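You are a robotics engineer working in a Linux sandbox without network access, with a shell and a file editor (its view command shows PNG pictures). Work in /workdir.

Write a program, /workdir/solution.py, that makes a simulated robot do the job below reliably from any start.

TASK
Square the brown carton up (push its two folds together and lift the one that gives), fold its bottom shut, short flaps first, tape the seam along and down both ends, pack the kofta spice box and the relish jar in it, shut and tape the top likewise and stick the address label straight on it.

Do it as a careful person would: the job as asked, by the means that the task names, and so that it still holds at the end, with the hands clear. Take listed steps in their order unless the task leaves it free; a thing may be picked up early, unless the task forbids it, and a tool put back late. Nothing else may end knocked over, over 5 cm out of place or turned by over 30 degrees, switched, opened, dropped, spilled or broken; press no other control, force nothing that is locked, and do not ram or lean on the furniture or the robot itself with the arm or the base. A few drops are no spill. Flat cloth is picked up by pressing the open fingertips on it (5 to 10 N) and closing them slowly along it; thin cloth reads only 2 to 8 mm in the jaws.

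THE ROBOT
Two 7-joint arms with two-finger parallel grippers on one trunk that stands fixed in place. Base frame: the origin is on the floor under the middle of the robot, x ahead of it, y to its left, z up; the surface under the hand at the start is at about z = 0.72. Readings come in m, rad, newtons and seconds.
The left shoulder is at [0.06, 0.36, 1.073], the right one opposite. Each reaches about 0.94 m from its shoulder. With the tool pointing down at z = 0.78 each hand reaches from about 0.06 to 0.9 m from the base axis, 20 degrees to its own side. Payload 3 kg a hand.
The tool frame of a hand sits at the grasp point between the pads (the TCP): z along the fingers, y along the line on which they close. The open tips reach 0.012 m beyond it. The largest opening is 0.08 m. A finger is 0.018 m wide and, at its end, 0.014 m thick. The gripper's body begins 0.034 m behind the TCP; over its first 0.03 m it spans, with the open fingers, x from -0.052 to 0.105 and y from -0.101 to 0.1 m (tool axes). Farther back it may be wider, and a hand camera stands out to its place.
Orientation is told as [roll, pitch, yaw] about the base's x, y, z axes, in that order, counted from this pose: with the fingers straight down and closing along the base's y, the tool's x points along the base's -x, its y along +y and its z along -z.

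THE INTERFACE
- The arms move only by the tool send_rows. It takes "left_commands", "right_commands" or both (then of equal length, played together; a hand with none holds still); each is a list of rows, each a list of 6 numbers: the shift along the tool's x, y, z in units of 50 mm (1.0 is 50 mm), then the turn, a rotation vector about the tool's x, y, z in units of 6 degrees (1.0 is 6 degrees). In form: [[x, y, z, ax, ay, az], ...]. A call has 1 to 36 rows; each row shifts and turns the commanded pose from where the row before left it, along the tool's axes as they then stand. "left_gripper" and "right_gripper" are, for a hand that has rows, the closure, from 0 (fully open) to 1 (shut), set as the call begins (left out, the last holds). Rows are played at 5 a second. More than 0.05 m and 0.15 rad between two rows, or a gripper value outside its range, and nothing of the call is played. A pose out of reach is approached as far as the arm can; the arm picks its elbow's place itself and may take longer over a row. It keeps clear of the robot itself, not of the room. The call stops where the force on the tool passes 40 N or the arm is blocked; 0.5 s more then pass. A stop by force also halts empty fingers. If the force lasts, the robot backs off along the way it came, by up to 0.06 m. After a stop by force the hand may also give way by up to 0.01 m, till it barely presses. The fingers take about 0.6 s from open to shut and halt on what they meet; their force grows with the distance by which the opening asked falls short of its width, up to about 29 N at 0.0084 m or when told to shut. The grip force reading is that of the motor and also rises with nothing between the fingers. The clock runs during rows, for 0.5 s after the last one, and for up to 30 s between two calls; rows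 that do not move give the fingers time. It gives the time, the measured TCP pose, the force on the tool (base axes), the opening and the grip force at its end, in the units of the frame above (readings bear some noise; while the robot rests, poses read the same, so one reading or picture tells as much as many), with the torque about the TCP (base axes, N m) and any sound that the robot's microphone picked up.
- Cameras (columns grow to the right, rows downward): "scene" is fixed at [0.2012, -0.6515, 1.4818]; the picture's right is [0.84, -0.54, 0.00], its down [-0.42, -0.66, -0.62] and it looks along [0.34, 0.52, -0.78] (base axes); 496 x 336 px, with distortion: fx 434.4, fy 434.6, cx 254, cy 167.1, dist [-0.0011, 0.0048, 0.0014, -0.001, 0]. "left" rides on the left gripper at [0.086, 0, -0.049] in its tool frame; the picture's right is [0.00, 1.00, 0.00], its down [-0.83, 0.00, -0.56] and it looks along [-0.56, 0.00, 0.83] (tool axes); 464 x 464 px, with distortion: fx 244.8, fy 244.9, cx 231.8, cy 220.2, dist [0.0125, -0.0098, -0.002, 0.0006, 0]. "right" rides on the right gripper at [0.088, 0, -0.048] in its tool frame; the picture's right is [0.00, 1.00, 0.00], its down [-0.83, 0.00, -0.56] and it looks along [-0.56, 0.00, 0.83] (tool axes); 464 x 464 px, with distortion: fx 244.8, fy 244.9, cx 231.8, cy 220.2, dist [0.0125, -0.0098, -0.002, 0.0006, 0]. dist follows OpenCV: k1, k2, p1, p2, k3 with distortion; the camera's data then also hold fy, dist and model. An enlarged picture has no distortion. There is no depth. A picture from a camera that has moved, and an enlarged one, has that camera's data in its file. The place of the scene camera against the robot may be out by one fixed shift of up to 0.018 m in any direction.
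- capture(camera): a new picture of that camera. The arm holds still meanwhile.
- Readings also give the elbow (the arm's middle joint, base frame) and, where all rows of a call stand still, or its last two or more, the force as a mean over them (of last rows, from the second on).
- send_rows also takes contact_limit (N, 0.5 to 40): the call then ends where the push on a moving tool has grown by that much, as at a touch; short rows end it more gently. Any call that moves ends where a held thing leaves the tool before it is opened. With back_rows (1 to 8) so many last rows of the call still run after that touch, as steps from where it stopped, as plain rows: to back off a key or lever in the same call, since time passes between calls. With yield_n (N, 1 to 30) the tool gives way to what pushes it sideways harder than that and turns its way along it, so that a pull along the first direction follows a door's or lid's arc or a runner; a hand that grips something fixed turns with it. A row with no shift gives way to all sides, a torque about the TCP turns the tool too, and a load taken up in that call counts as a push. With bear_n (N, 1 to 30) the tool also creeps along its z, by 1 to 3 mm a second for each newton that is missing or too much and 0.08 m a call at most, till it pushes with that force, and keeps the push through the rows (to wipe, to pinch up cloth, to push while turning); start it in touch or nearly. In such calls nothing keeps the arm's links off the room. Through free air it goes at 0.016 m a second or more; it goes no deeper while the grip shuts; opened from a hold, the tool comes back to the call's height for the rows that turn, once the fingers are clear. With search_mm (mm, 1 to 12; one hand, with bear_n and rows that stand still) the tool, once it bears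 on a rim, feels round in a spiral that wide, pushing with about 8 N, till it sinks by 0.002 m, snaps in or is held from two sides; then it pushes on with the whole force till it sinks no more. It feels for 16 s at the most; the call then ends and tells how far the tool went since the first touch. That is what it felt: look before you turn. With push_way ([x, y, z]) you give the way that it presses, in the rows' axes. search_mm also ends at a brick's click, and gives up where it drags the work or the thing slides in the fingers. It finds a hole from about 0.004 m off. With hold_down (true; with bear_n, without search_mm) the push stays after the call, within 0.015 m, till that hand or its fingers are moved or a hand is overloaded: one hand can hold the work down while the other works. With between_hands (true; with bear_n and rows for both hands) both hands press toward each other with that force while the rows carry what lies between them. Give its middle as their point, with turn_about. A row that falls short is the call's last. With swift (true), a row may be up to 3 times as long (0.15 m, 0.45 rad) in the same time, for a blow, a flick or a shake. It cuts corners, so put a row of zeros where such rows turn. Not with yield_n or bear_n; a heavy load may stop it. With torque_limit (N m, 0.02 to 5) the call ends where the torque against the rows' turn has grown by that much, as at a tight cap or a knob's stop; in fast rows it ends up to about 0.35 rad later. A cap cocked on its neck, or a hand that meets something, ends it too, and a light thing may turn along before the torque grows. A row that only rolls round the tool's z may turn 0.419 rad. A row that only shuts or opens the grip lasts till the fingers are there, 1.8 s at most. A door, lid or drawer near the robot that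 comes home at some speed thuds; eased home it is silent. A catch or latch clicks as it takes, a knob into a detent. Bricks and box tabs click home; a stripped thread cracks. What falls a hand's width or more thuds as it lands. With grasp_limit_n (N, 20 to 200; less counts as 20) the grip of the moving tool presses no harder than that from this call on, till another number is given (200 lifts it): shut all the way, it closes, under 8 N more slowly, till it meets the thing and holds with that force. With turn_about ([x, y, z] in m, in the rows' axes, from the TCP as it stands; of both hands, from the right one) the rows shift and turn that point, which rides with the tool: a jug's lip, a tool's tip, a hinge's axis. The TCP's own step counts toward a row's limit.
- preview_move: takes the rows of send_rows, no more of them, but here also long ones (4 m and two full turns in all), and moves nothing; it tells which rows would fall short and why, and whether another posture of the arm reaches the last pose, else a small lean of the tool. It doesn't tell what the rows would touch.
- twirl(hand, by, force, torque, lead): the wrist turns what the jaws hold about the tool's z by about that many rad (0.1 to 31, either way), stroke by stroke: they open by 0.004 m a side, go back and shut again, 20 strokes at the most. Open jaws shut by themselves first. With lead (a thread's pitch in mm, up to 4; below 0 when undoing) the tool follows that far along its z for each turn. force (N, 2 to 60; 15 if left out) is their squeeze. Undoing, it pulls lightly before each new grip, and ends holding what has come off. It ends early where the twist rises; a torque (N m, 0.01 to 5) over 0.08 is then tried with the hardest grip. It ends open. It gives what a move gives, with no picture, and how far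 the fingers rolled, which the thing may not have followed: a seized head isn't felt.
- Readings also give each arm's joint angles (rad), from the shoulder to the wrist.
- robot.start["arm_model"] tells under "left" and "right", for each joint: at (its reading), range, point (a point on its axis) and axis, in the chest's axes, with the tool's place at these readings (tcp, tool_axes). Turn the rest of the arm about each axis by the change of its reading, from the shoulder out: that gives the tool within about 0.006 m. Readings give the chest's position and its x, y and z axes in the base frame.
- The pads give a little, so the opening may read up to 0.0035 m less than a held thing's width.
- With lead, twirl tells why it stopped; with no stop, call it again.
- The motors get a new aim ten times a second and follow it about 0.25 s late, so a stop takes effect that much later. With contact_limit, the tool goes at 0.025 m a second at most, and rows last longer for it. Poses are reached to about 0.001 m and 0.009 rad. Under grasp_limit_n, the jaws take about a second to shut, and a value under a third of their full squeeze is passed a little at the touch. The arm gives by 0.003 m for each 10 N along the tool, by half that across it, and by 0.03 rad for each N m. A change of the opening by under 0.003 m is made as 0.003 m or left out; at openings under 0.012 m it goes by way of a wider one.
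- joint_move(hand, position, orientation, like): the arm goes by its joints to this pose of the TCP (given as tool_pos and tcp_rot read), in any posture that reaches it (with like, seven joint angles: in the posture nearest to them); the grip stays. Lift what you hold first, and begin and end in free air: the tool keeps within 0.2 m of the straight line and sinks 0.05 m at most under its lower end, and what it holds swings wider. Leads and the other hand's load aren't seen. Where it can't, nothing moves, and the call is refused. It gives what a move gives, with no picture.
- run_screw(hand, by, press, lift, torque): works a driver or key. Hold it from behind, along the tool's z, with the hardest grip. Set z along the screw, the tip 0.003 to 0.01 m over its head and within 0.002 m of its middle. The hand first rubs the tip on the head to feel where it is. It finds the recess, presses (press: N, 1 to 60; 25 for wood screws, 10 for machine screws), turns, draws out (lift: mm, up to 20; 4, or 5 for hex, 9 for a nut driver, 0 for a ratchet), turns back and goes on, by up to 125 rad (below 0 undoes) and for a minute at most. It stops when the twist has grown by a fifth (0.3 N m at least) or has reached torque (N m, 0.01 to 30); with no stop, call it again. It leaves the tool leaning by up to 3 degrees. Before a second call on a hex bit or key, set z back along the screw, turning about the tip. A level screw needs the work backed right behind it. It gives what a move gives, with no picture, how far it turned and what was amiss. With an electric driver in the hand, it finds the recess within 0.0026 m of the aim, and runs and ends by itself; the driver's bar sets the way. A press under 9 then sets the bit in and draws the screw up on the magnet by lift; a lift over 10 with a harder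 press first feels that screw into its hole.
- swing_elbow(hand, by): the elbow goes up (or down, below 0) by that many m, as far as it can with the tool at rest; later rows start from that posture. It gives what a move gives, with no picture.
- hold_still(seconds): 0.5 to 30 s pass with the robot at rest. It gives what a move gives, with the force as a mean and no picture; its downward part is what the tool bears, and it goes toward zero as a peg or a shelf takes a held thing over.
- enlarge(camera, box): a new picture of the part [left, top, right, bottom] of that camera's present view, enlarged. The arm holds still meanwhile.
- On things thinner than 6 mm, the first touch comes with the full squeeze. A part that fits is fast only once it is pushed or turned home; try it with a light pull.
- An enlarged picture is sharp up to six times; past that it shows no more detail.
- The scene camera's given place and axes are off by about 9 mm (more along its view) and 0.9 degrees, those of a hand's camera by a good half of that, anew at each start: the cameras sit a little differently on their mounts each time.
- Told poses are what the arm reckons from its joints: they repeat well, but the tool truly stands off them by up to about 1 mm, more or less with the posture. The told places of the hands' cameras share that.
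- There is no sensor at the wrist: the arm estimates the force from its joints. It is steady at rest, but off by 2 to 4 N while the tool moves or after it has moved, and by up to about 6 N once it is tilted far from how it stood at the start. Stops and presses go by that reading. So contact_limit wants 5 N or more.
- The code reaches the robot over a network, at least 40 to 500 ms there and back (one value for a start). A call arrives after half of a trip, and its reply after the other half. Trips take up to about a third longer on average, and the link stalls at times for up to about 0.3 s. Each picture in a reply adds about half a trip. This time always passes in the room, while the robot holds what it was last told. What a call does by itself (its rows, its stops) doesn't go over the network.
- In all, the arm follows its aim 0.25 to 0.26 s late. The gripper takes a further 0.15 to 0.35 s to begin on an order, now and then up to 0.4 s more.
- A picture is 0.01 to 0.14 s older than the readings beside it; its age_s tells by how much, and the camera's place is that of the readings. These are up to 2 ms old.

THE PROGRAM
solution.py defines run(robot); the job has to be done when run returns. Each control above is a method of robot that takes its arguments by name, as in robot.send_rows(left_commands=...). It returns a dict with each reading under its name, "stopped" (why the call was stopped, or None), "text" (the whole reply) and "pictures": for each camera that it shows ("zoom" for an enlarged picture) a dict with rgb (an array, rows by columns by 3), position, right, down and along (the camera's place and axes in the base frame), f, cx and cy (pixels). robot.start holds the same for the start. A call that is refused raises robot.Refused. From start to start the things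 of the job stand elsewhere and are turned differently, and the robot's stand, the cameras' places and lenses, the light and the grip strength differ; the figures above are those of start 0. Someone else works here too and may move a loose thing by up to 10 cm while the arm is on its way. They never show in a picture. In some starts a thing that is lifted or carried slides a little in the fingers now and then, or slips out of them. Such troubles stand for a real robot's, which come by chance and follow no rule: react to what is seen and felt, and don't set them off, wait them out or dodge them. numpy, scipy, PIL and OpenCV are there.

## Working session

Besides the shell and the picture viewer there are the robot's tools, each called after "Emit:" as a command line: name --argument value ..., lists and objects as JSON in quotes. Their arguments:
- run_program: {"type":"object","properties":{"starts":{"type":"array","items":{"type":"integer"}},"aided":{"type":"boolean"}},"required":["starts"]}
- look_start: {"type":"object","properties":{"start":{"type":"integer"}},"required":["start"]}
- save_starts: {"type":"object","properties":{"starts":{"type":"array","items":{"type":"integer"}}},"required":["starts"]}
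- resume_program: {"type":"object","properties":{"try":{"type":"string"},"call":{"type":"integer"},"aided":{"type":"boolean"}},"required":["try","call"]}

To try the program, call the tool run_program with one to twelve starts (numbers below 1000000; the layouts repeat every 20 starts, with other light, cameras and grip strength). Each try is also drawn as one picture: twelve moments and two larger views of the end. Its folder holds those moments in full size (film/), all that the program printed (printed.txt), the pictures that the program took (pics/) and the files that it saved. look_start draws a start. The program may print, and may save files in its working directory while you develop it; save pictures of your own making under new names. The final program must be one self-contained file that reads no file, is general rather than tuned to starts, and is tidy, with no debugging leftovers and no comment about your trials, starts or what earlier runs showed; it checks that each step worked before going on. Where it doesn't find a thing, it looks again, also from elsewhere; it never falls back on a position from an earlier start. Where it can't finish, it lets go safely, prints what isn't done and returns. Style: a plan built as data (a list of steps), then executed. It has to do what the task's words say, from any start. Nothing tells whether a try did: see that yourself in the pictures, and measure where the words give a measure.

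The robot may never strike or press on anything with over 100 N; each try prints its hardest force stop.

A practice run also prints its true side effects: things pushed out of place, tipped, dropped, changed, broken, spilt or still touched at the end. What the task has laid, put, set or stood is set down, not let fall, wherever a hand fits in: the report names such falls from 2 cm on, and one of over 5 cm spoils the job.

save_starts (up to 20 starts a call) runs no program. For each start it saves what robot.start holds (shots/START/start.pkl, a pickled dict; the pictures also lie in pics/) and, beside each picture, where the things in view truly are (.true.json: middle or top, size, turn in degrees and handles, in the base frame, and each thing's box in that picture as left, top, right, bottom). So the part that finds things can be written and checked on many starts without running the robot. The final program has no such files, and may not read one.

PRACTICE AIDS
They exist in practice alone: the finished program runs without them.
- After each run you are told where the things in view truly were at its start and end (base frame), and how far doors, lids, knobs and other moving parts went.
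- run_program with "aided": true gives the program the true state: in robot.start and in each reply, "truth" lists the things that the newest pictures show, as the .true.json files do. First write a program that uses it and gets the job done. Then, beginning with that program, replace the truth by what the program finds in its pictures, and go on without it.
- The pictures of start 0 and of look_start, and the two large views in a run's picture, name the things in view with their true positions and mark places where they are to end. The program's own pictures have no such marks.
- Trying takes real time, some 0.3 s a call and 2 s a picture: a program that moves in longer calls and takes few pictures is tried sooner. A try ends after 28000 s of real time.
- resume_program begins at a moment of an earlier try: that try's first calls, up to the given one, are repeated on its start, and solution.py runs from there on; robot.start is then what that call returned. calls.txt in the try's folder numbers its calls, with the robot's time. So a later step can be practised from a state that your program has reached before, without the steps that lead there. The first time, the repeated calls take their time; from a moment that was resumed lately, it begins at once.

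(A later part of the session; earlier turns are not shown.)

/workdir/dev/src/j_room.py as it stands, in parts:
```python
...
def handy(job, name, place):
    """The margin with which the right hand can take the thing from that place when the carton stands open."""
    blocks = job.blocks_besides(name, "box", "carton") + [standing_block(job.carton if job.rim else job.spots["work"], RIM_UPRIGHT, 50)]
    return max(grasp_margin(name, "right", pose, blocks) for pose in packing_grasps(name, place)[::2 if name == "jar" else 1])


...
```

```bash
cd /workdir/dev; cat tail.py build.py dry.py t_gun.py; cat sm.py lg.sh
```

```text
# ======== development tail
import os, sys, pickle, time, base64, traceback
np.set_printoptions(precision=4, suppress=True, linewidth=200)
TRUTH={}; _log=open('log.txt','w'); _st=dict(calls=CALL0,pic=0,job=None,step=0)
def log(*a): print(*a,file=_log,flush=True)
def _r(v,k=1,f='.0f'): return ' '.join('?' if x is None else format(x*k,f) for x in v)
def tcarton(full=False):
    T=TRUTH; c=T.get('brown carton')
    if not c: return ''
    f=lambda n: T.get('brown carton '+n,{}).get('now'); S=('left','right','front','back')
    w=f('left wall') or f('right wall')
    r=f"c {_r(c['centre'],1000)} y{c['yaw']:.0f} t{c['tilt']} w{_r([w])} b {_r([f(s+' bottom flap') for s in S])} t {_r([f(s+' top flap') for s in S])}".replace(' -0 ',' 0 ').replace(' -0 ',' 0 ').replace('b 90 90 90 90 ','')
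    if r==_st.get('tc') and not full: return '='
    _st['tc']=r; return r
def _where():
    out=[]; f=sys._getframe(2)
    while f and f.f_code.co_name not in ('perform','_perform'):
        if f.f_code.co_name not in ('order','follow','go','go_both','fly','fly_both','picture','look','_look','look_from','<listcomp>','<dictcomp>') : out.append(f'{f.f_code.co_name}:{f.f_lineno}')
        f=f.f_back
    return '<'.join(out[:2])
def swivel(h,o):
    R_=Rotation.from_euler('xyz',o[h+'_tcp_rot']).as_matrix()@FINGERS_DOWN; a=unit(vec(*o[h+'_tool_pos'])-R_[:,2]*.21-SHOULDER[h]); side=unit(np.cross(Z,a)); up=np.cross(a,side); e=vec(*o[h+'_elbow'])-SHOULDER[h]
    return np.degrees(np.arctan2(e@side*(1 if h=='left' else -1),e@up))
class Proxy:
    def __init__(s,robot): s._r=robot; s.start=robot.start; s.Refused=robot.Refused; s._note(robot.start)
    def _note(s,o):
        t=o.get('truth') or []
        for x in (t.get('things',[]) if isinstance(t,dict) else t): TRUTH[x['name']]=x
    def __getattr__(s,n):
        def call(**kw):
            o=getattr(s._r,n)(**kw); _st['calls']+=1; s._note(o); _st['last']=o
            if n not in ('capture','enlarge','preview_move'):
                m=f"{_st['calls']} {o['time']:.0f}s {_where()}"
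                for h in HANDS:
                    if h+'_commands' in kw or kw.get('hand')==h:
                        q=vec(*o[h+'_joint angles']); lo,hi=JR[h]; g=np.minimum(q-lo,hi-q)
                        m+=f" |{h[0].upper()} {_r(o[h+'_tool_pos'],1000)} F {_r(o[h+'_wrist_force'])} w{o[h+'_width']*1000:.1f} e{swivel(h,o):.0f}"+(f" j{g.argmin()+1}:{g.min():.2f}" if g.min()<0.3 else '')+(f' tw{q[2]:.1f}' if abs(q[2])>.7 else '')
                m+=' | '+tcarton()+' '+' '.join(l for l in o['text'].split('\n') if l.startswith('heard') or 'out of reach' in l)+(' STOP '+o['stopped'][:90] if o['stopped'] else '')
                J=_st['job']; H=J and J.held
                if H and H[0]!='carton':
                    g=TRUTH.get({'jar':'relish jar','box':'kofta spice box','gun':'red tape gun'}[H[0]]); h=H[1]
                    if g and g is not _st.get('lastg'):
                        _st['lastg']=g; R_=Rotation.from_euler('xyz',o[h+'_tcp_rot']).as_matrix()@FINGERS_DOWN; d=R_.T@(vec(*g['centre'])-o[h+'_tool_pos'])
                        if np.abs(d-_st.get('inhand',9)).max()>0.0025: m+=f" inhand {_r(d,1000)} t{g.get('tilt')}"; _st['inhand']=d
                for n_ in ('kofta spice box','relish jar','red tape gun','address label','label feeder','leaflet'):
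                    g=TRUTH.get(n_)
                    if g:
                        k_=n_.split()[-1]; now=vec(*g['centre']); old=_st.get(k_)
                        if old is not None and np.linalg.norm(now-old)>0.004 and not (H and H[0]==k_): m+=f" *{k_} {_r(now,1000)} y{g['yaw']:.0f} t{g.get('tilt')}"
                        _st[k_]=now
                log(m+(' TEXT '+o['text'][:400].replace('\n',' / ') if n=='joint_move' else ''))
            return o
        return call
_lo=vec(-2.86,-1.73,-2.86,0.105,-2.86,-0.576,-3.648); JR=JOINT_RANGES
_look0=Job.look; VIEWS=[]
def _look(job,hand):
    v=_look0(job,hand); _st['pic']+=1; name=f"v{_st['calls']:03d}{hand[0]}"
    if SAVE_VIEWS:
        p=dict(_st['last']['pictures'][hand]); p['rgb']=cv2.imencode('.png',p['rgb'])[1]
        pickle.dump(dict(p=p,T=dict(TRUTH),mount=job.mounts[hand],grey=v.grey,free=np.packbits(v.free),pose={h:tuple(job.arms.pose(h)) for h in HANDS},where=_where()),open(name+'.pkl','wb'))
    log('   look',name,_where()); return v
Job.look=_look
_fit0=fit_outline
def fit_outline(*a,**k):
    v,f=_fit0(*a,**k); w=_where()
    if not w.startswith(('find','refined','<genexpr>')): log('   fit',w,np.round(v,4),f'{f:.2f}')
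    return v,f
def _plain(x):
    if isinstance(x,Place): return ('Place',tuple(x))
    if isinstance(x,Pose): return ('Pose',tuple(x))
    if isinstance(x,Block): return ('Block',tuple(x))
    if isinstance(x,list): return [_plain(v) for v in x]
    if isinstance(x,tuple): return ('tuple',[_plain(v) for v in x])
    if isinstance(x,dict): return {k:_plain(v) for k,v in x.items()}
    return x
def _rich(x):
    if isinstance(x,tuple) and len(x)==2 and isinstance(x[0],str): return tuple(_rich(x[1])) if x[0]=='tuple' else {'Place':Place,'Pose':Pose,'Block':Block}[x[0]](*x[1])
    if isinstance(x,list): return [_rich(v) for v in x]
    if isinstance(x,dict): return {k:_rich(v) for k,v in x.items()}
    return x
def true_place(name):
    n,d={'carton':('brown carton',0),'label':('address label',90),'jar':('relish jar',0),'box':('kofta spice box',0),'gun':('red tape gun',0),'leaflet':('leaflet',90)}.get(name,('',0))
    if n not in TRUTH: return None
    g=TRUTH[n]; p=Place(*g['centre'][:2],g['yaw']+d)
    if name=='carton' and g['centre'][2]>0.76:
        w=TRUTH.get(n+' left wall',TRUTH.get(n+' right wall',{})).get('now',90); s=1 if g['centre'][2]>0.81 else -1
        return p.shifted(0.075*cos(w),s*(0.0018+0.075*sin(w)))
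    return p.shifted(-0.0965) if name=='leaflet' else p
def errs(job):
    s=''
    for name,p in job.places.items():
        t=true_place(name)
        if t is None: s+=f' {name}=({p.x:.3f},{p.y:.3f},{p.yaw:.0f})'; continue
        d=p.axes.T@(p.at()-t.at())*1000; s+=f' {name}=({p.x:.3f},{p.y:.3f},{p.yaw:.0f})[{d[0]:.0f},{d[1]:.0f}'+('' if name=='jar' else f',{wrap(p.yaw-t.yaw,180):.0f}')+']'
    return s
_perform0=perform
def _perform(job,step):
    k=FULL.index(step)
    _st['job']=job; t0=time.process_time(); log(f"== {k} {step.name} (call {_st['calls']})")
    pickle.dump((_st['calls'],_plain(dict({a:b for a,b in job.__dict__.items() if a!='arms'},aim=job.arms.aim))),open(f'state{k}.pkl' if not os.path.exists(f'state{k}.pkl') else f'state{k}_{_st["calls"]}.pkl','wb'))
    if k>=UPTO: raise Trouble('end of the practice')
    def action(job):
        try: return step.action(job)
        except Exception as e:
            log('!! TROUBLE',repr(e)[:200],traceback.extract_tb(e.__traceback__)[-1].lineno)
            if not isinstance(e,Trouble): log(traceback.format_exc())
            raise
    try: _perform0(job,step._replace(action=action))
    finally:
        if AIDED_LOOK and TRUTH: job.arms.robot.capture(camera='scene')
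        log(f'   cpu {time.process_time()-t0:.0f}s',errs(job),f'sh {job.shear:.0f} fl',_r(job.flaps),'|',tcarton(True)); pickle.dump(TRUTH,open(f'truth{k}.pkl','wb'))
perform=_perform; FULL=list(PLAN)
if STATE:
    _init0=Job.__init__
    def _init(job,robot):
        _init0(job,robot); st=_rich(pickle.loads(base64.b64decode(STATE))); job.arms.aim=st.pop('aim'); job.__dict__.update(st)
    Job.__init__=_init
    PLAN=[s_._replace(done=lambda job,d=s_.done: _st['job'] is None or d(job)) if k_<FIRST else s_ for k_,s_ in enumerate(PLAN)]; FULL=PLAN
_run0=run; _print=print
def run(robot):
    globals()['print']=lambda *a,**k: _print(*a,**k) if k else _print(' '.join(map(str,a))[:110])
    try: _run0(Proxy(robot))
    except Exception as e: _print('CRASH',repr(e)[:150]); log(traceback.format_exc())
_grip0=measure_gun_grip
def measure_gun_grip(job):
    if TRUTH: job.arms.robot.capture(camera='scene')
    g=TRUTH.get('red tape gun'); P=job.arms.pose('right')
    if g: log('   gun in hand',_r(P.R.T@(vec(*g['centre'])-P.p),1000,'.1f'),'yaw',g['yaw'],'tilt',g.get('tilt'))
    return _grip0(job)
_tape0=tape_shows
def tape_shows(*a):
    r=_tape0(*a); log('   tape_shows',r); return r
_area0=changed_area
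def changed_area(*a):
    r=_area0(*a); log(f'   changed area {r*1e4:.1f} cm2'); return r
"""build.py final | build.py [upto] [try step]"""
import sys,glob,pickle,base64,numpy as np
src=''.join(open(f).read().rstrip('\n')+'\n\n' for f in sorted(glob.glob('/workdir/dev/src/[a-y]_*.py'))).rstrip('\n')+'\n'
a=sys.argv[1:]
if a[:1]!=['final']:
    upto=int(a[0]) if a else 99; first=0; state=''; call=0
    if len(a)>1:
        first=int(a[2]); call,st=pickle.load(open(f'/workdir/runs/{a[1]}/state{first}.pkl','rb')); state=base64.b64encode(pickle.dumps(st)).decode()
        print('resume',a[1],'call',call)
    m=pickle.load(open('/workdir/shots/1/start.pkl','rb'))['arm_model']
    jr={h:np.array(m[h]['range']).T.tolist() for h in ('left','right')}
    src+=f"\nUPTO={upto}; FIRST={first}; CALL0={call}; STATE={state!r}; SAVE_VIEWS=True; AIDED_LOOK=True; JOINT_RANGES={jr}\n"+open('/workdir/dev/tail.py').read()
    import os
    if os.path.exists('/workdir/dev/extra.py'): src+=open('/workdir/dev/extra.py').read()
compile(src,'solution.py','exec'); open('/workdir/solution.py','w').write(src); print(len(src.split('\n')),'lines')
"""dry run on known layouts: no physics, no pictures; reports joint limits and clearances. dry.py layouts..."""
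from lays import *
import kin, traceback
ARM={h:kin.Arm(h) for h in HANDS}
class Mock:
    class Refused(Exception): pass
    def __init__(s,k):
        s.start=pickle.load(open(f'/workdir/shots/{k}/start.pkl','rb')); s.o=dict(s.start); s.q={h:vec(*s.start[h+'_joint angles']) for h in HANDS}
        s.P={h:Pose(vec(*s.start[h+'_tool_pos']),Rotation.from_euler('xyz',s.start[h+'_tcp_rot']).as_matrix()@FINGERS_DOWN) for h in HANDS}; s.t=0; s.bad={}; s.n=0
    def flag(s,kind,val):
        f=sys._getframe(2)
        while f.f_code.co_name in ('follow','go','go_both','fly','fly_both','rise','look_from','roll'): f=f.f_back
        key=(s.step,f'{f.f_code.co_name}:{f.f_lineno}',kind); s.bad[key]=min(s.bad.get(key,9),val)
    def send_rows(s,**kw):
        hs=[h for h in HANDS if h+'_commands' in kw]; s.n+=1; s.t+=.8
        for h in hs:
            g=kw.get(h+'_gripper')
            if g is not None:
                w=0.08*(1-g); J=s.job
                if g==1 and J.held and J.held[1]==h: w=THICKNESS.get(J.held[0],.003)
                elif g==1: w=.003
                s.o[h+'_width']=w
        rows=list(zip(*[kw[h+'_commands'] for h in hs]))
        for i,rr in enumerate(rows):
            s.t+=.2
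            for h,r in zip(hs,rr):
                r=vec(*r); assert np.linalg.norm(r[:3])<=1 and np.linalg.norm(r[3:])*6<8.59
                p,R=s.P[h]; s.P[h]=Pose(p+R@r[:3]*.05,R@Rotation.from_rotvec(r[3:]*6,degrees=True).as_matrix())
            if not KIN: continue
            for h in hs:
                p,R=s.P[h]; last=s.__dict__.setdefault('last',{}).get(h)
                if last is not None and i<len(rows)-1 and np.linalg.norm(last.p-p)<.025 and np.abs(last.R-R).max()<.1: continue
                s.last[h]=s.P[h]; a=ARM[h]; q,e1,e2=a.ik(s.q[h],p,R,8); 
                if e1>.002: q,e1,e2=a.ik(q,p,R,20)
                if e1>.002:
                    for q1 in (s.q[h],a.q0):
                        q2=a.ik(q1,p,R,60)
                        if q2[1]<e1-.001: q,e1,e2=q2
                        if e1<.002: break
                if e1<.002 and q[3]>.35: s.q[h]=q
                m=np.minimum(q-a.lo,a.hi-q)
                if e1+e2*.002>.003: s.flag(h[0]+'REACH'+f'j{m.argmin()+1}',-e1-e2*.002)
                elif m.min()<.08: s.flag(h[0]+f'j{m.argmin()+1}',m.min())
                pts=hand_points([s.P[h]],round(s.o[h+'_width'],2))
                if h=='right' and s.job.held and s.job.held[0]=='gun':
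                    gp=np.concatenate([b.points() for b in gun_blocks(s.P[h])]); pts=np.concatenate([pts,gp])
                    if sys._getframe(2).f_back.f_code.co_name!='roll' and clearance(pts,[Block.standing(s.job.carton,(-END,END),(-SIDE,SIDE),(0,s.job.rim-TABLE+.005))])<.008: s.flag('gun-carton',clearance(pts,s.job.shapes['carton']))
                o=[x for x in HANDS if x!=h][0]
                for name,sh in s.job.shapes.items():
                    if name!='carton' and name not in s.free and not (name in('jar','box','gun') and np.linalg.norm(p[:2]-s.job.places[name][:2])<.06):
                        c=clearance(pts,sh)
                        if c<.005: s.flag(h[0]+'-'+name,c)
                c=clearance(pts,hand_blocks(s.P[o],s.o[o+'_width']))
                if c<.015: s.flag('hands',c)
                A,B=a.fk(q)[2],ARM[o].fk(s.q[o])[2]
                d=min(np.linalg.norm(u-v) for u in (A[3],A[4],(A[3]+A[4])/2) for v in (B[3],B[4],(B[3]+B[4])/2))
                if d<.215: s.flag('arms',d)
        for h in HANDS: s.o[h+'_tool_pos']=s.P[h].p; s.o[h+'_tcp_rot']=Rotation.from_matrix(s.P[h].R@FINGERS_DOWN).as_euler('xyz')
        return dict(s.o,stopped=None,text='heard: rip, snap')
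def _seek(job,name,views=(),near=None,roughly=False): job.note(name,job.places[name]); return job.places[name]
def _ml(job,guess,shear): job.watch(guess.at(z=TABLE+.17)); job.note('carton',guess); job.shear=88
def _ms(job,flaps=None,guess=None,views=None):
    flaps=job.flaps=job.flaps if flaps is None else flaps; p=guess or job.carton; job.watch(p.at(z=job.rim)); half=SIDE+FLAP*sin(max(0,-min(flaps))); job.note('carton',p,[Block.standing(p,(-END,END),(-half,half),(0,job.rim+FLAP-TABLE))]); return [0]
import lib; lib.measure_gun_grip=lambda job: GUN_GRIP; lib.fit_outline=lambda v,o,g,*a:(vec(*g),1); lib.tape_shows=lambda *a:True; lib.interior=lambda *a:0; lib.changed_area=lambda *a:1
Job.untwist=lambda job: None; Job.look=lambda job,hand: 0; Job.confirm=lambda job,name,hand: None; Job.seek=_seek; Job.measure_lying=_ml; Job.measure_standing=_ms
if os.path.exists('dry_extra.py'): exec(open('dry_extra.py').read())
KIN=sys.argv[1]=='kin'; L=layouts(); ims=[]
for k in (map(int,sys.argv[2:]) if sys.argv[2:] else range(20)):
    r=Mock(k); job=r.job=Job(r); P=dict(L[k]); job.table=P.pop('table'); t0=time.time(); r.step=0; r.free=()
    for n,p in P.items(): job.note(n,p)
    job.arms.fly_both([PARK[h] for h in HANDS]); ex=[]; moves=0; before=dict(job.places)
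    for r.step,st in list(enumerate(PLAN))[1:]:
        r.free=('label',) if 'label' in st.name else ()
        try: (r.step in(1,2) and st.done(job)) or st.action(job)
        except Exception as e: print('  EXC',st.name,repr(e)); traceback.print_exc(limit=-2); break
        for n in ('jar','box'):
            if job.places[n]!=before[n]: moves+=1; ex.append((block_faces(n,job.places[n]),(0,0,255) if r.step<3 else (200,0,200)))
        before=dict(job.places)
    S_=job.spots; fixed=[b for n in ('label','gun','leaflet') for b in blocks_of(n,P[n])]; w=S_['work']
    print(k,f"slide {S_['square'].distance(P['carton'])*1000:.0f} sq {clearance(placed(squaring_room(),S_['square']),fixed)*1000:.0f} stand {np.round(S_['stand'][:2],2)} work {np.round(w,3)} room {clearance(w.at(z=0)+working_room(w.yaw),fixed)*1000:.0f} reach {reach_margin('right',taping_extremes(w,RIM_INVERTED)+taping_extremes(w,RIM_UPRIGHT))*1000:.0f} moves {moves} t={r.t:.0f}s cpu {time.time()-t0:.0f}",'; '.join(f'{a} {b} {c} {v:.3f}' for (a,b,c),v in r.bad.items() if not (c=='hands' and v>.004 or c=='arms' and v>.195 or c=='gun-carton' and v>-.005 or c[1]=='j' and v>.03)),flush=True)
    ex+=[(lying_faces(S_['square']),(0,120,0)),(standing_faces((*w,90,*OPEN),RIM_INVERTED),(0,0,0)),(standing_faces((*S_['stand'],90,*OPEN),RIM_INVERTED),(0,160,160))]
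    im=paint(L[k],ex); cv2.putText(im,str(k),(5,20),0,.6,(0,0,0)); ims.append(im)
save(ims,5)
from v5 import *
def feats(v):
    red=((v.redness>0.22)&(v.yellowness<0.45*v.redness)).astype(np.uint8)
    red=cv2.morphologyEx(red,cv2.MORPH_OPEN,np.ones((5,5),np.uint8))
    n,lab=cv2.connectedComponents(red); part=lab==lab[100,232] if lab[100,232] else lab<0
    w=part.sum(1); return w[20:60].mean(),w[200:240].mean(),(w>20).sum(),part
ims=[]
for f in sorted(glob.glob('/workdir/runs/0[78]*/v*r.pkl')):
    d=pickle.load(open(f,'rb'))
    if 'measure_gun' not in d['where']: continue
    v=loadv(f); g=d['T'].get('red tape gun'); p,R=d['pose']['right']
    a,b,c,part=feats(v); print(f[14:],np.round(R.T@(np.array(g['centre'])-p)*1000,1),round(a,1),round(b,1),c)
    im=(np.clip(v.rgb*110,0,255)).astype(np.uint8); im[part]=im[part]//2+np.array([0,100,0],np.uint8); ims.append(cv2.resize(im,None,fx=.35,fy=.35))
save(ims[:48],8)
"""sm.py RUN [-v]: one paragraph per start of a batch"""
import sys,glob,re,os
pat=sys.argv[1] if len(sys.argv)>1 and sys.argv[1][0]!='-' else sorted(os.path.basename(d)[:3] for d in glob.glob('/workdir/runs/*_start*'))[-1]
for d in sorted(glob.glob(f'/workdir/runs/{pat}_start*'),key=lambda d:int(d.split('start')[1])):
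    if not os.path.exists(d+'/log.txt'): print(d,'no log'); continue
    L=open(d+'/log.txt').read().split('\n'); k=-1; out=[]; jm={}; fm={}; st=''; ends={}
    for l in L:
        if l.startswith('== '): k=int(l.split()[1])
        m=re.match(r'(\d+) (\d+)s (\S*)',l); w=m and m.group(3).split('<')[0]
        if m:
            for h,f,j in re.findall(r'\|([LR]) \S+ \S+ \S+ F (\S+ \S+ \S+) w\S+ e\S+( j\d:\S+)?',l):
                if j and float(j.split(':')[1])<.04: jm[(k,h,j[1:3])]=w
                F=sum(float(x)**2 for x in f.split())**.5
                if F>(36 if k==3 else 26): fm[(k,h)]=max(fm.get((k,h),(0,)),(round(F),w))
            if 'STOP' in l and 'as much as was' not in l: out.append(f'{k}/{m.group(1)} {w} STOP '+l.split('hand): ')[-1][:45])
            if 'reach' in l: out.append(f'{k}/{m.group(1)} {w} reach')
            if 'thud' in l: out.append(f'{k}/{m.group(1)} {w} thud')
            for s in re.findall(r'\*(\w+) (\S+ \S+ \S+ y\S+ t\S+)',l):
                if not (s[0] in('jar','box') and k>(10 if s[0]=='box' else 11) or s[0]=='label' and k==18): out.append(f'{k}/{m.group(1)} {w} *{s[0]} {s[1]}')
        if l.startswith('!!'): out.append(f'{k} '+l[12:110])
        if l.startswith('   cpu'): ends[k]=l.split('| ')[-1]
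    print(os.path.basename(d),'last',k,'|',ends.get(max(ends),'') if ends else '')
    if '-v' in sys.argv: print('    '+' / '.join(f"{a}:{re.sub(r'^c \S+ \S+ \S+ y\S+ t\S+ ','',b)}" for a,b in ends.items() if a in (3,4,5,7,8,10,13,14,15,16,17)))
    for o in out[:14]: print('    ',o)
    if jm or fm: print('     limits',' '.join(f'{a}{b}{c}@{w}' for (a,b,c),w in jm.items()),'forces',' '.join(f'{a}{b}{v[0]}@{v[1]}' for (a,b),v in fm.items()))
#!/bin/bash
# lg.sh [dir-pattern] [from step] [to step]
cd /workdir/runs; d=$(ls -d ${1:-}*_start* 2>/dev/null | tail -1); [ -d "$1" ] && d=$1; echo $d
awk -v a=${2:-0} -v b=${3:-99} '/^== /{k=$2} k>=a&&k<=b' $d/log.txt | grep -v -E "^ +look|watch:|^[0-9]+ [0-9]+s rise:" | sed -E 's/<action:[0-9]+//; s/ -0( |$)/ 0\1/g; s/ -0( |$)/ 0\1/g; s/ (label|gun|leaflet)=\([^)]*\)(\[[^]]*\])?//g' | cut -c1-${W:-210}
```

```bash
cd /workdir/dev; cat lib.py lays.py k14.py ed.py | head -90; timeout 500 python dry.py nokin 12 2>&1 | tail -12
```

```text
import glob,pickle,sys,time
exec(compile(''.join(open(f).read().rstrip('\n')+'\n\n' for f in sorted(glob.glob('/workdir/dev/src/[a-y]_*.py'))),'/workdir/solution.py','exec'))
np.set_printoptions(precision=4, suppress=True, linewidth=200)
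CAM_P,CAM_R=CAMERA
def mkview(p,mount=None,grey=None,opening=0.08):
    v=View(p,np.zeros(6) if mount is None else mount,grey); R=v.told_axes@CAM_R.T; v.hide(hand_blocks(Pose(v.told_place-R@CAM_P,R),opening,False)); return v
def true_place(T,name):
    n,d={'carton':('brown carton',0),'label':('address label',90),'jar':('relish jar',0),'box':('kofta spice box',0),'gun':('red tape gun',0),'leaflet':('leaflet',90)}[name]
    if n not in T: return None
    p=Place(*T[n]['centre'][:2],T[n]['yaw']+d)
    return p.shifted(-0.0965) if name=='leaflet' else p
def err(name,p,t):
    if p is None: return f'{name}:NONE'
    if t is None: return f'{name}:?'
    d=t.axes.T@(p.at()-t.at())*1000
    return f'{name}:{d[0]:.1f},{d[1]:.1f},'+('' if name=='jar' else f'{wrap(p.yaw-t.yaw,180):.1f}')
def draw(v,faces,im=None,col=(0,255,0),sc=1):
    if im is None: im=cv2.resize(np.clip(v.rgb*120,0,255).astype(np.uint8),None,fx=sc,fy=sc,interpolation=cv2.INTER_CUBIC)
    for f in faces: cv2.polylines(im,[np.rint(((v.project(f)+.5)*sc-.5)*16).astype(np.int32)],True,col,1,cv2.LINE_AA,4)
    return im
def save(ims,cols=3,name='/tmp/m.png'):
    ims=list(ims)+[ims[0]*0]*(-len(ims)%cols)
    cv2.imwrite(name,np.vstack([np.hstack(ims[i:i+cols]) for i in range(0,len(ims),cols)])[...,::-1])
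from lib import *
import json,os
EDGE={0:(.354,.398),1:(.354,.394),2:(.302,.398),3:(.306,.446),4:(.302,.346),5:(.354,.498),6:(.402,.446),7:(.302,.346),8:(.302,.446),9:(.406,.394),18:(.402,.394)}
def layouts():
    L={}
    for k in range(20):
        T={}
        for f in glob.glob(f'/workdir/shots/{k}/pics/*.true.json'):
            for x in json.load(open(f))['things']: T[x['name']]=x
        if k<10: T.update(pickle.load(open(f'/workdir/runs/052_start{k}/L3.pkl','rb'))[1])
        P={n:true_place(T,n) for n in ('carton','label','gun','leaflet','jar','box')}
        if k in EDGE: P['table']=Place(*EDGE[k])
        for f in sorted(glob.glob('/workdir/runs/*_start*/state1.pkl')):
            if int(f.split('_start')[1].split('/')[0])%20==k:
                for n,v in pickle.load(open(f,'rb'))[1]['places'].items():
                    if P.get(n) is None: P[n]=Place(*v[1])
        if k==11 and not P['gun']: P['gun']=Place(.452,-.475,31)
        if k==6 and not P['leaflet']: P['leaflet']=Place(.83,-.25,0)
        P.setdefault('table',None)
        if P['table'] is None: P['table']=Place(round((P['carton'].x-.2)/.05)*.05+(.05 if k==11 else 0),.4)
        if P['gun'] is None: P['gun']=Place(P['carton'].x,-.62,15)
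        if P['leaflet'] is None: P['leaflet']=Place(P['carton'].x+.22,-.25,0)
        L[k]=P
    return L
S=290
def px(p): return np.rint(np.stack([(0.55-p[...,1])*S,(1.05-p[...,0])*S],-1)*16).astype(np.int32)
def paint(P,extra=()):
    im=np.full((int(.85*S),int(1.35*S),3),235,np.uint8); t=P['table']
    cv2.fillConvexPoly(im,px(quad(t.at(),t.along*.9,-t.across*1.4)),(190,190,190),shift=4)
    for f in lying_faces(P['carton']): cv2.fillConvexPoly(im,px(f),(190,150,100),shift=4)
    for n,c in (('leaflet',(255,255,255)),('label',(60,60,70)),('gun',(200,40,40)),('jar',(250,220,0)),('box',(230,140,0))):
        for f in block_faces(n,P[n]): cv2.fillConvexPoly(im,px(f),c,shift=4)
    for faces,c in extra:
        for f in faces: cv2.polylines(im,[px(f)],True,c,1,cv2.LINE_AA,4)
    for x,y in ((.5,0),(.5,-.2),(.5,-.4)): cv2.circle(im,tuple(int(v) for v in px(vec(x,y,0))//16),1,(0,0,255))
    im[0]=0; im[:,0]=0
    return im
if __name__=='__main__':
    ims=[]
    for k,P in layouts().items():
        im=paint(P); cv2.putText(im,str(k),(5,20),0,.6,(0,0,0)); ims.append(im)
    save(ims,5)
from lays import *
import lib
L=layouts()
class J(Job):
    def __init__(s): s.places={}; s.shapes={}
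def go(k,lim):
    src=open('src/f_poses.py').read(); i=src.index('def reach_margin'); exec(src[i:src.index('def sheet_room')].replace('0.225',str(lim)),lib.__dict__)
    job=J(); P=dict(L[k]); job.table=P.pop('table')
    for n,p in P.items(): job.note(n,p)
    choose_spots(job); sq=job.spots['square']; pinch=roof_pinch(sq.shifted(DRIFT),88)
    W=[p.p-p.R[:,2]*.21-SHOULDER['right'] for p in [pinch.moved(-sq.across*.04),*lifted_by_roof(pinch,sq)]]
    w=min(W,key=np.linalg.norm); fixed=job.blocks_besides('carton','jar','box')
    d=P['carton'].axes.T@(sq.at()-P['carton'].at())
    return f"{lim}: slide {d[0]*1000:.0f},{d[1]*1000:.0f} sq {clearance(placed(squaring_room(),sq),fixed)*1000:.0f} W {np.linalg.norm(w)*1000:.0f} az {yaw_of(w):.0f} {np.round(W[0]*1000)}"
for k in map(int,sys.argv[1:]): print(k,f"yaw {L[k]['carton'].yaw:.0f}",go(k,0.0),'|',go(k,0.2))
def rep(f,a,b,n=1):
    p='/workdir/dev/src/'+f; s=open(p).read(); assert s.count(a)>=1,(f,a); open(p,'w').write(s.replace(a,b) if n==0 else s.replace(a,b,n))
def fn(f,name,new):
    """replace top-level function/class or method `name` by text `new`"""
    import re
    p='/workdir/dev/src/'+f; s=open(p).read(); m=re.search(r'^( *)(def|class) '+name+r'\b',s,re.M); ind=m.group(1)
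    e=re.compile(r'\n\n+(?= {0,%d}\S)'%len(ind)).search(s,m.end()); end=e.start() if e else len(s.rstrip('\n'))
    if not new.strip(): s=s[:m.start()]+s[e.end():] if e else s[:m.start()].rstrip('\n')+'\n'
    else: s=s[:m.start()]+new.strip('\n')+s[end:]
    open(p,'w').write(s)
Traceback (most recent call last):
  File "/workdir/solution.py", line 1232, in take
    if name == "gun":
  File "/workdir/solution.py", line 45, in require
    raise Trouble(complaint)
lib.Trouble: the right hand can't get at the box
  EXC pack the spice box Trouble("the right hand can't get at the box")
12 slide 91 sq 21 stand [ 0.52 -0.14] work [ 0.52  -0.175 25.   ] room 28 reach 20 moves 2 t=385s cpu 6 
```

```bash
cd /workdir/dev; cat > dry_extra.py <<'E'
_rel=lib.relocate
def _r2(job,name):
    b=job.places[name]; _rel(job,name); print('  relocate',name,np.round(b,3),'->',np.round(job.places[name],3),'handy',round(handy(job,name,job.places[name]),4), 'other',np.round(job.places['box' if name=='jar' else 'jar'],3))
lib.relocate=_r2
E
timeout 500 python dry.py nokin 12 2>&1 | tail -12; rm dry_extra.py; python - <<'E'
import cv2
im=cv2.imread('/tmp/m.png'); cv2.imwrite('/tmp/m.png',cv2.resize(im[:,:im.shape[1]//5],None,fx=2,fy=2))
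E
```

```text
Traceback (most recent call last):
  File "/workdir/solution.py", line 1232, in take
    if name == "gun":
  File "/workdir/solution.py", line 45, in require
    raise Trouble(complaint)
lib.Trouble: the right hand can't get at the box
  relocate jar [  0.74   -0.098 -22.   ] -> [0.55 0.21 0.  ] handy 0.025 other [  0.523   0.051 -19.   ]
  relocate box [  0.523   0.051 -19.   ] -> [ 0.7   0.15 90.  ] handy -0.0188 other [0.55 0.21 0.  ]
  relocate box [ 0.7   0.15 90.  ] -> [ 0.7   0.15 90.  ] handy -0.0188 other [0.55 0.21 0.  ]
  EXC pack the spice box Trouble("the right hand can't get at the box")
12 slide 91 sq 21 stand [ 0.52 -0.14] work [ 0.52  -0.175 25.   ] room 28 reach 20 moves 2 t=385s cpu 7 
```

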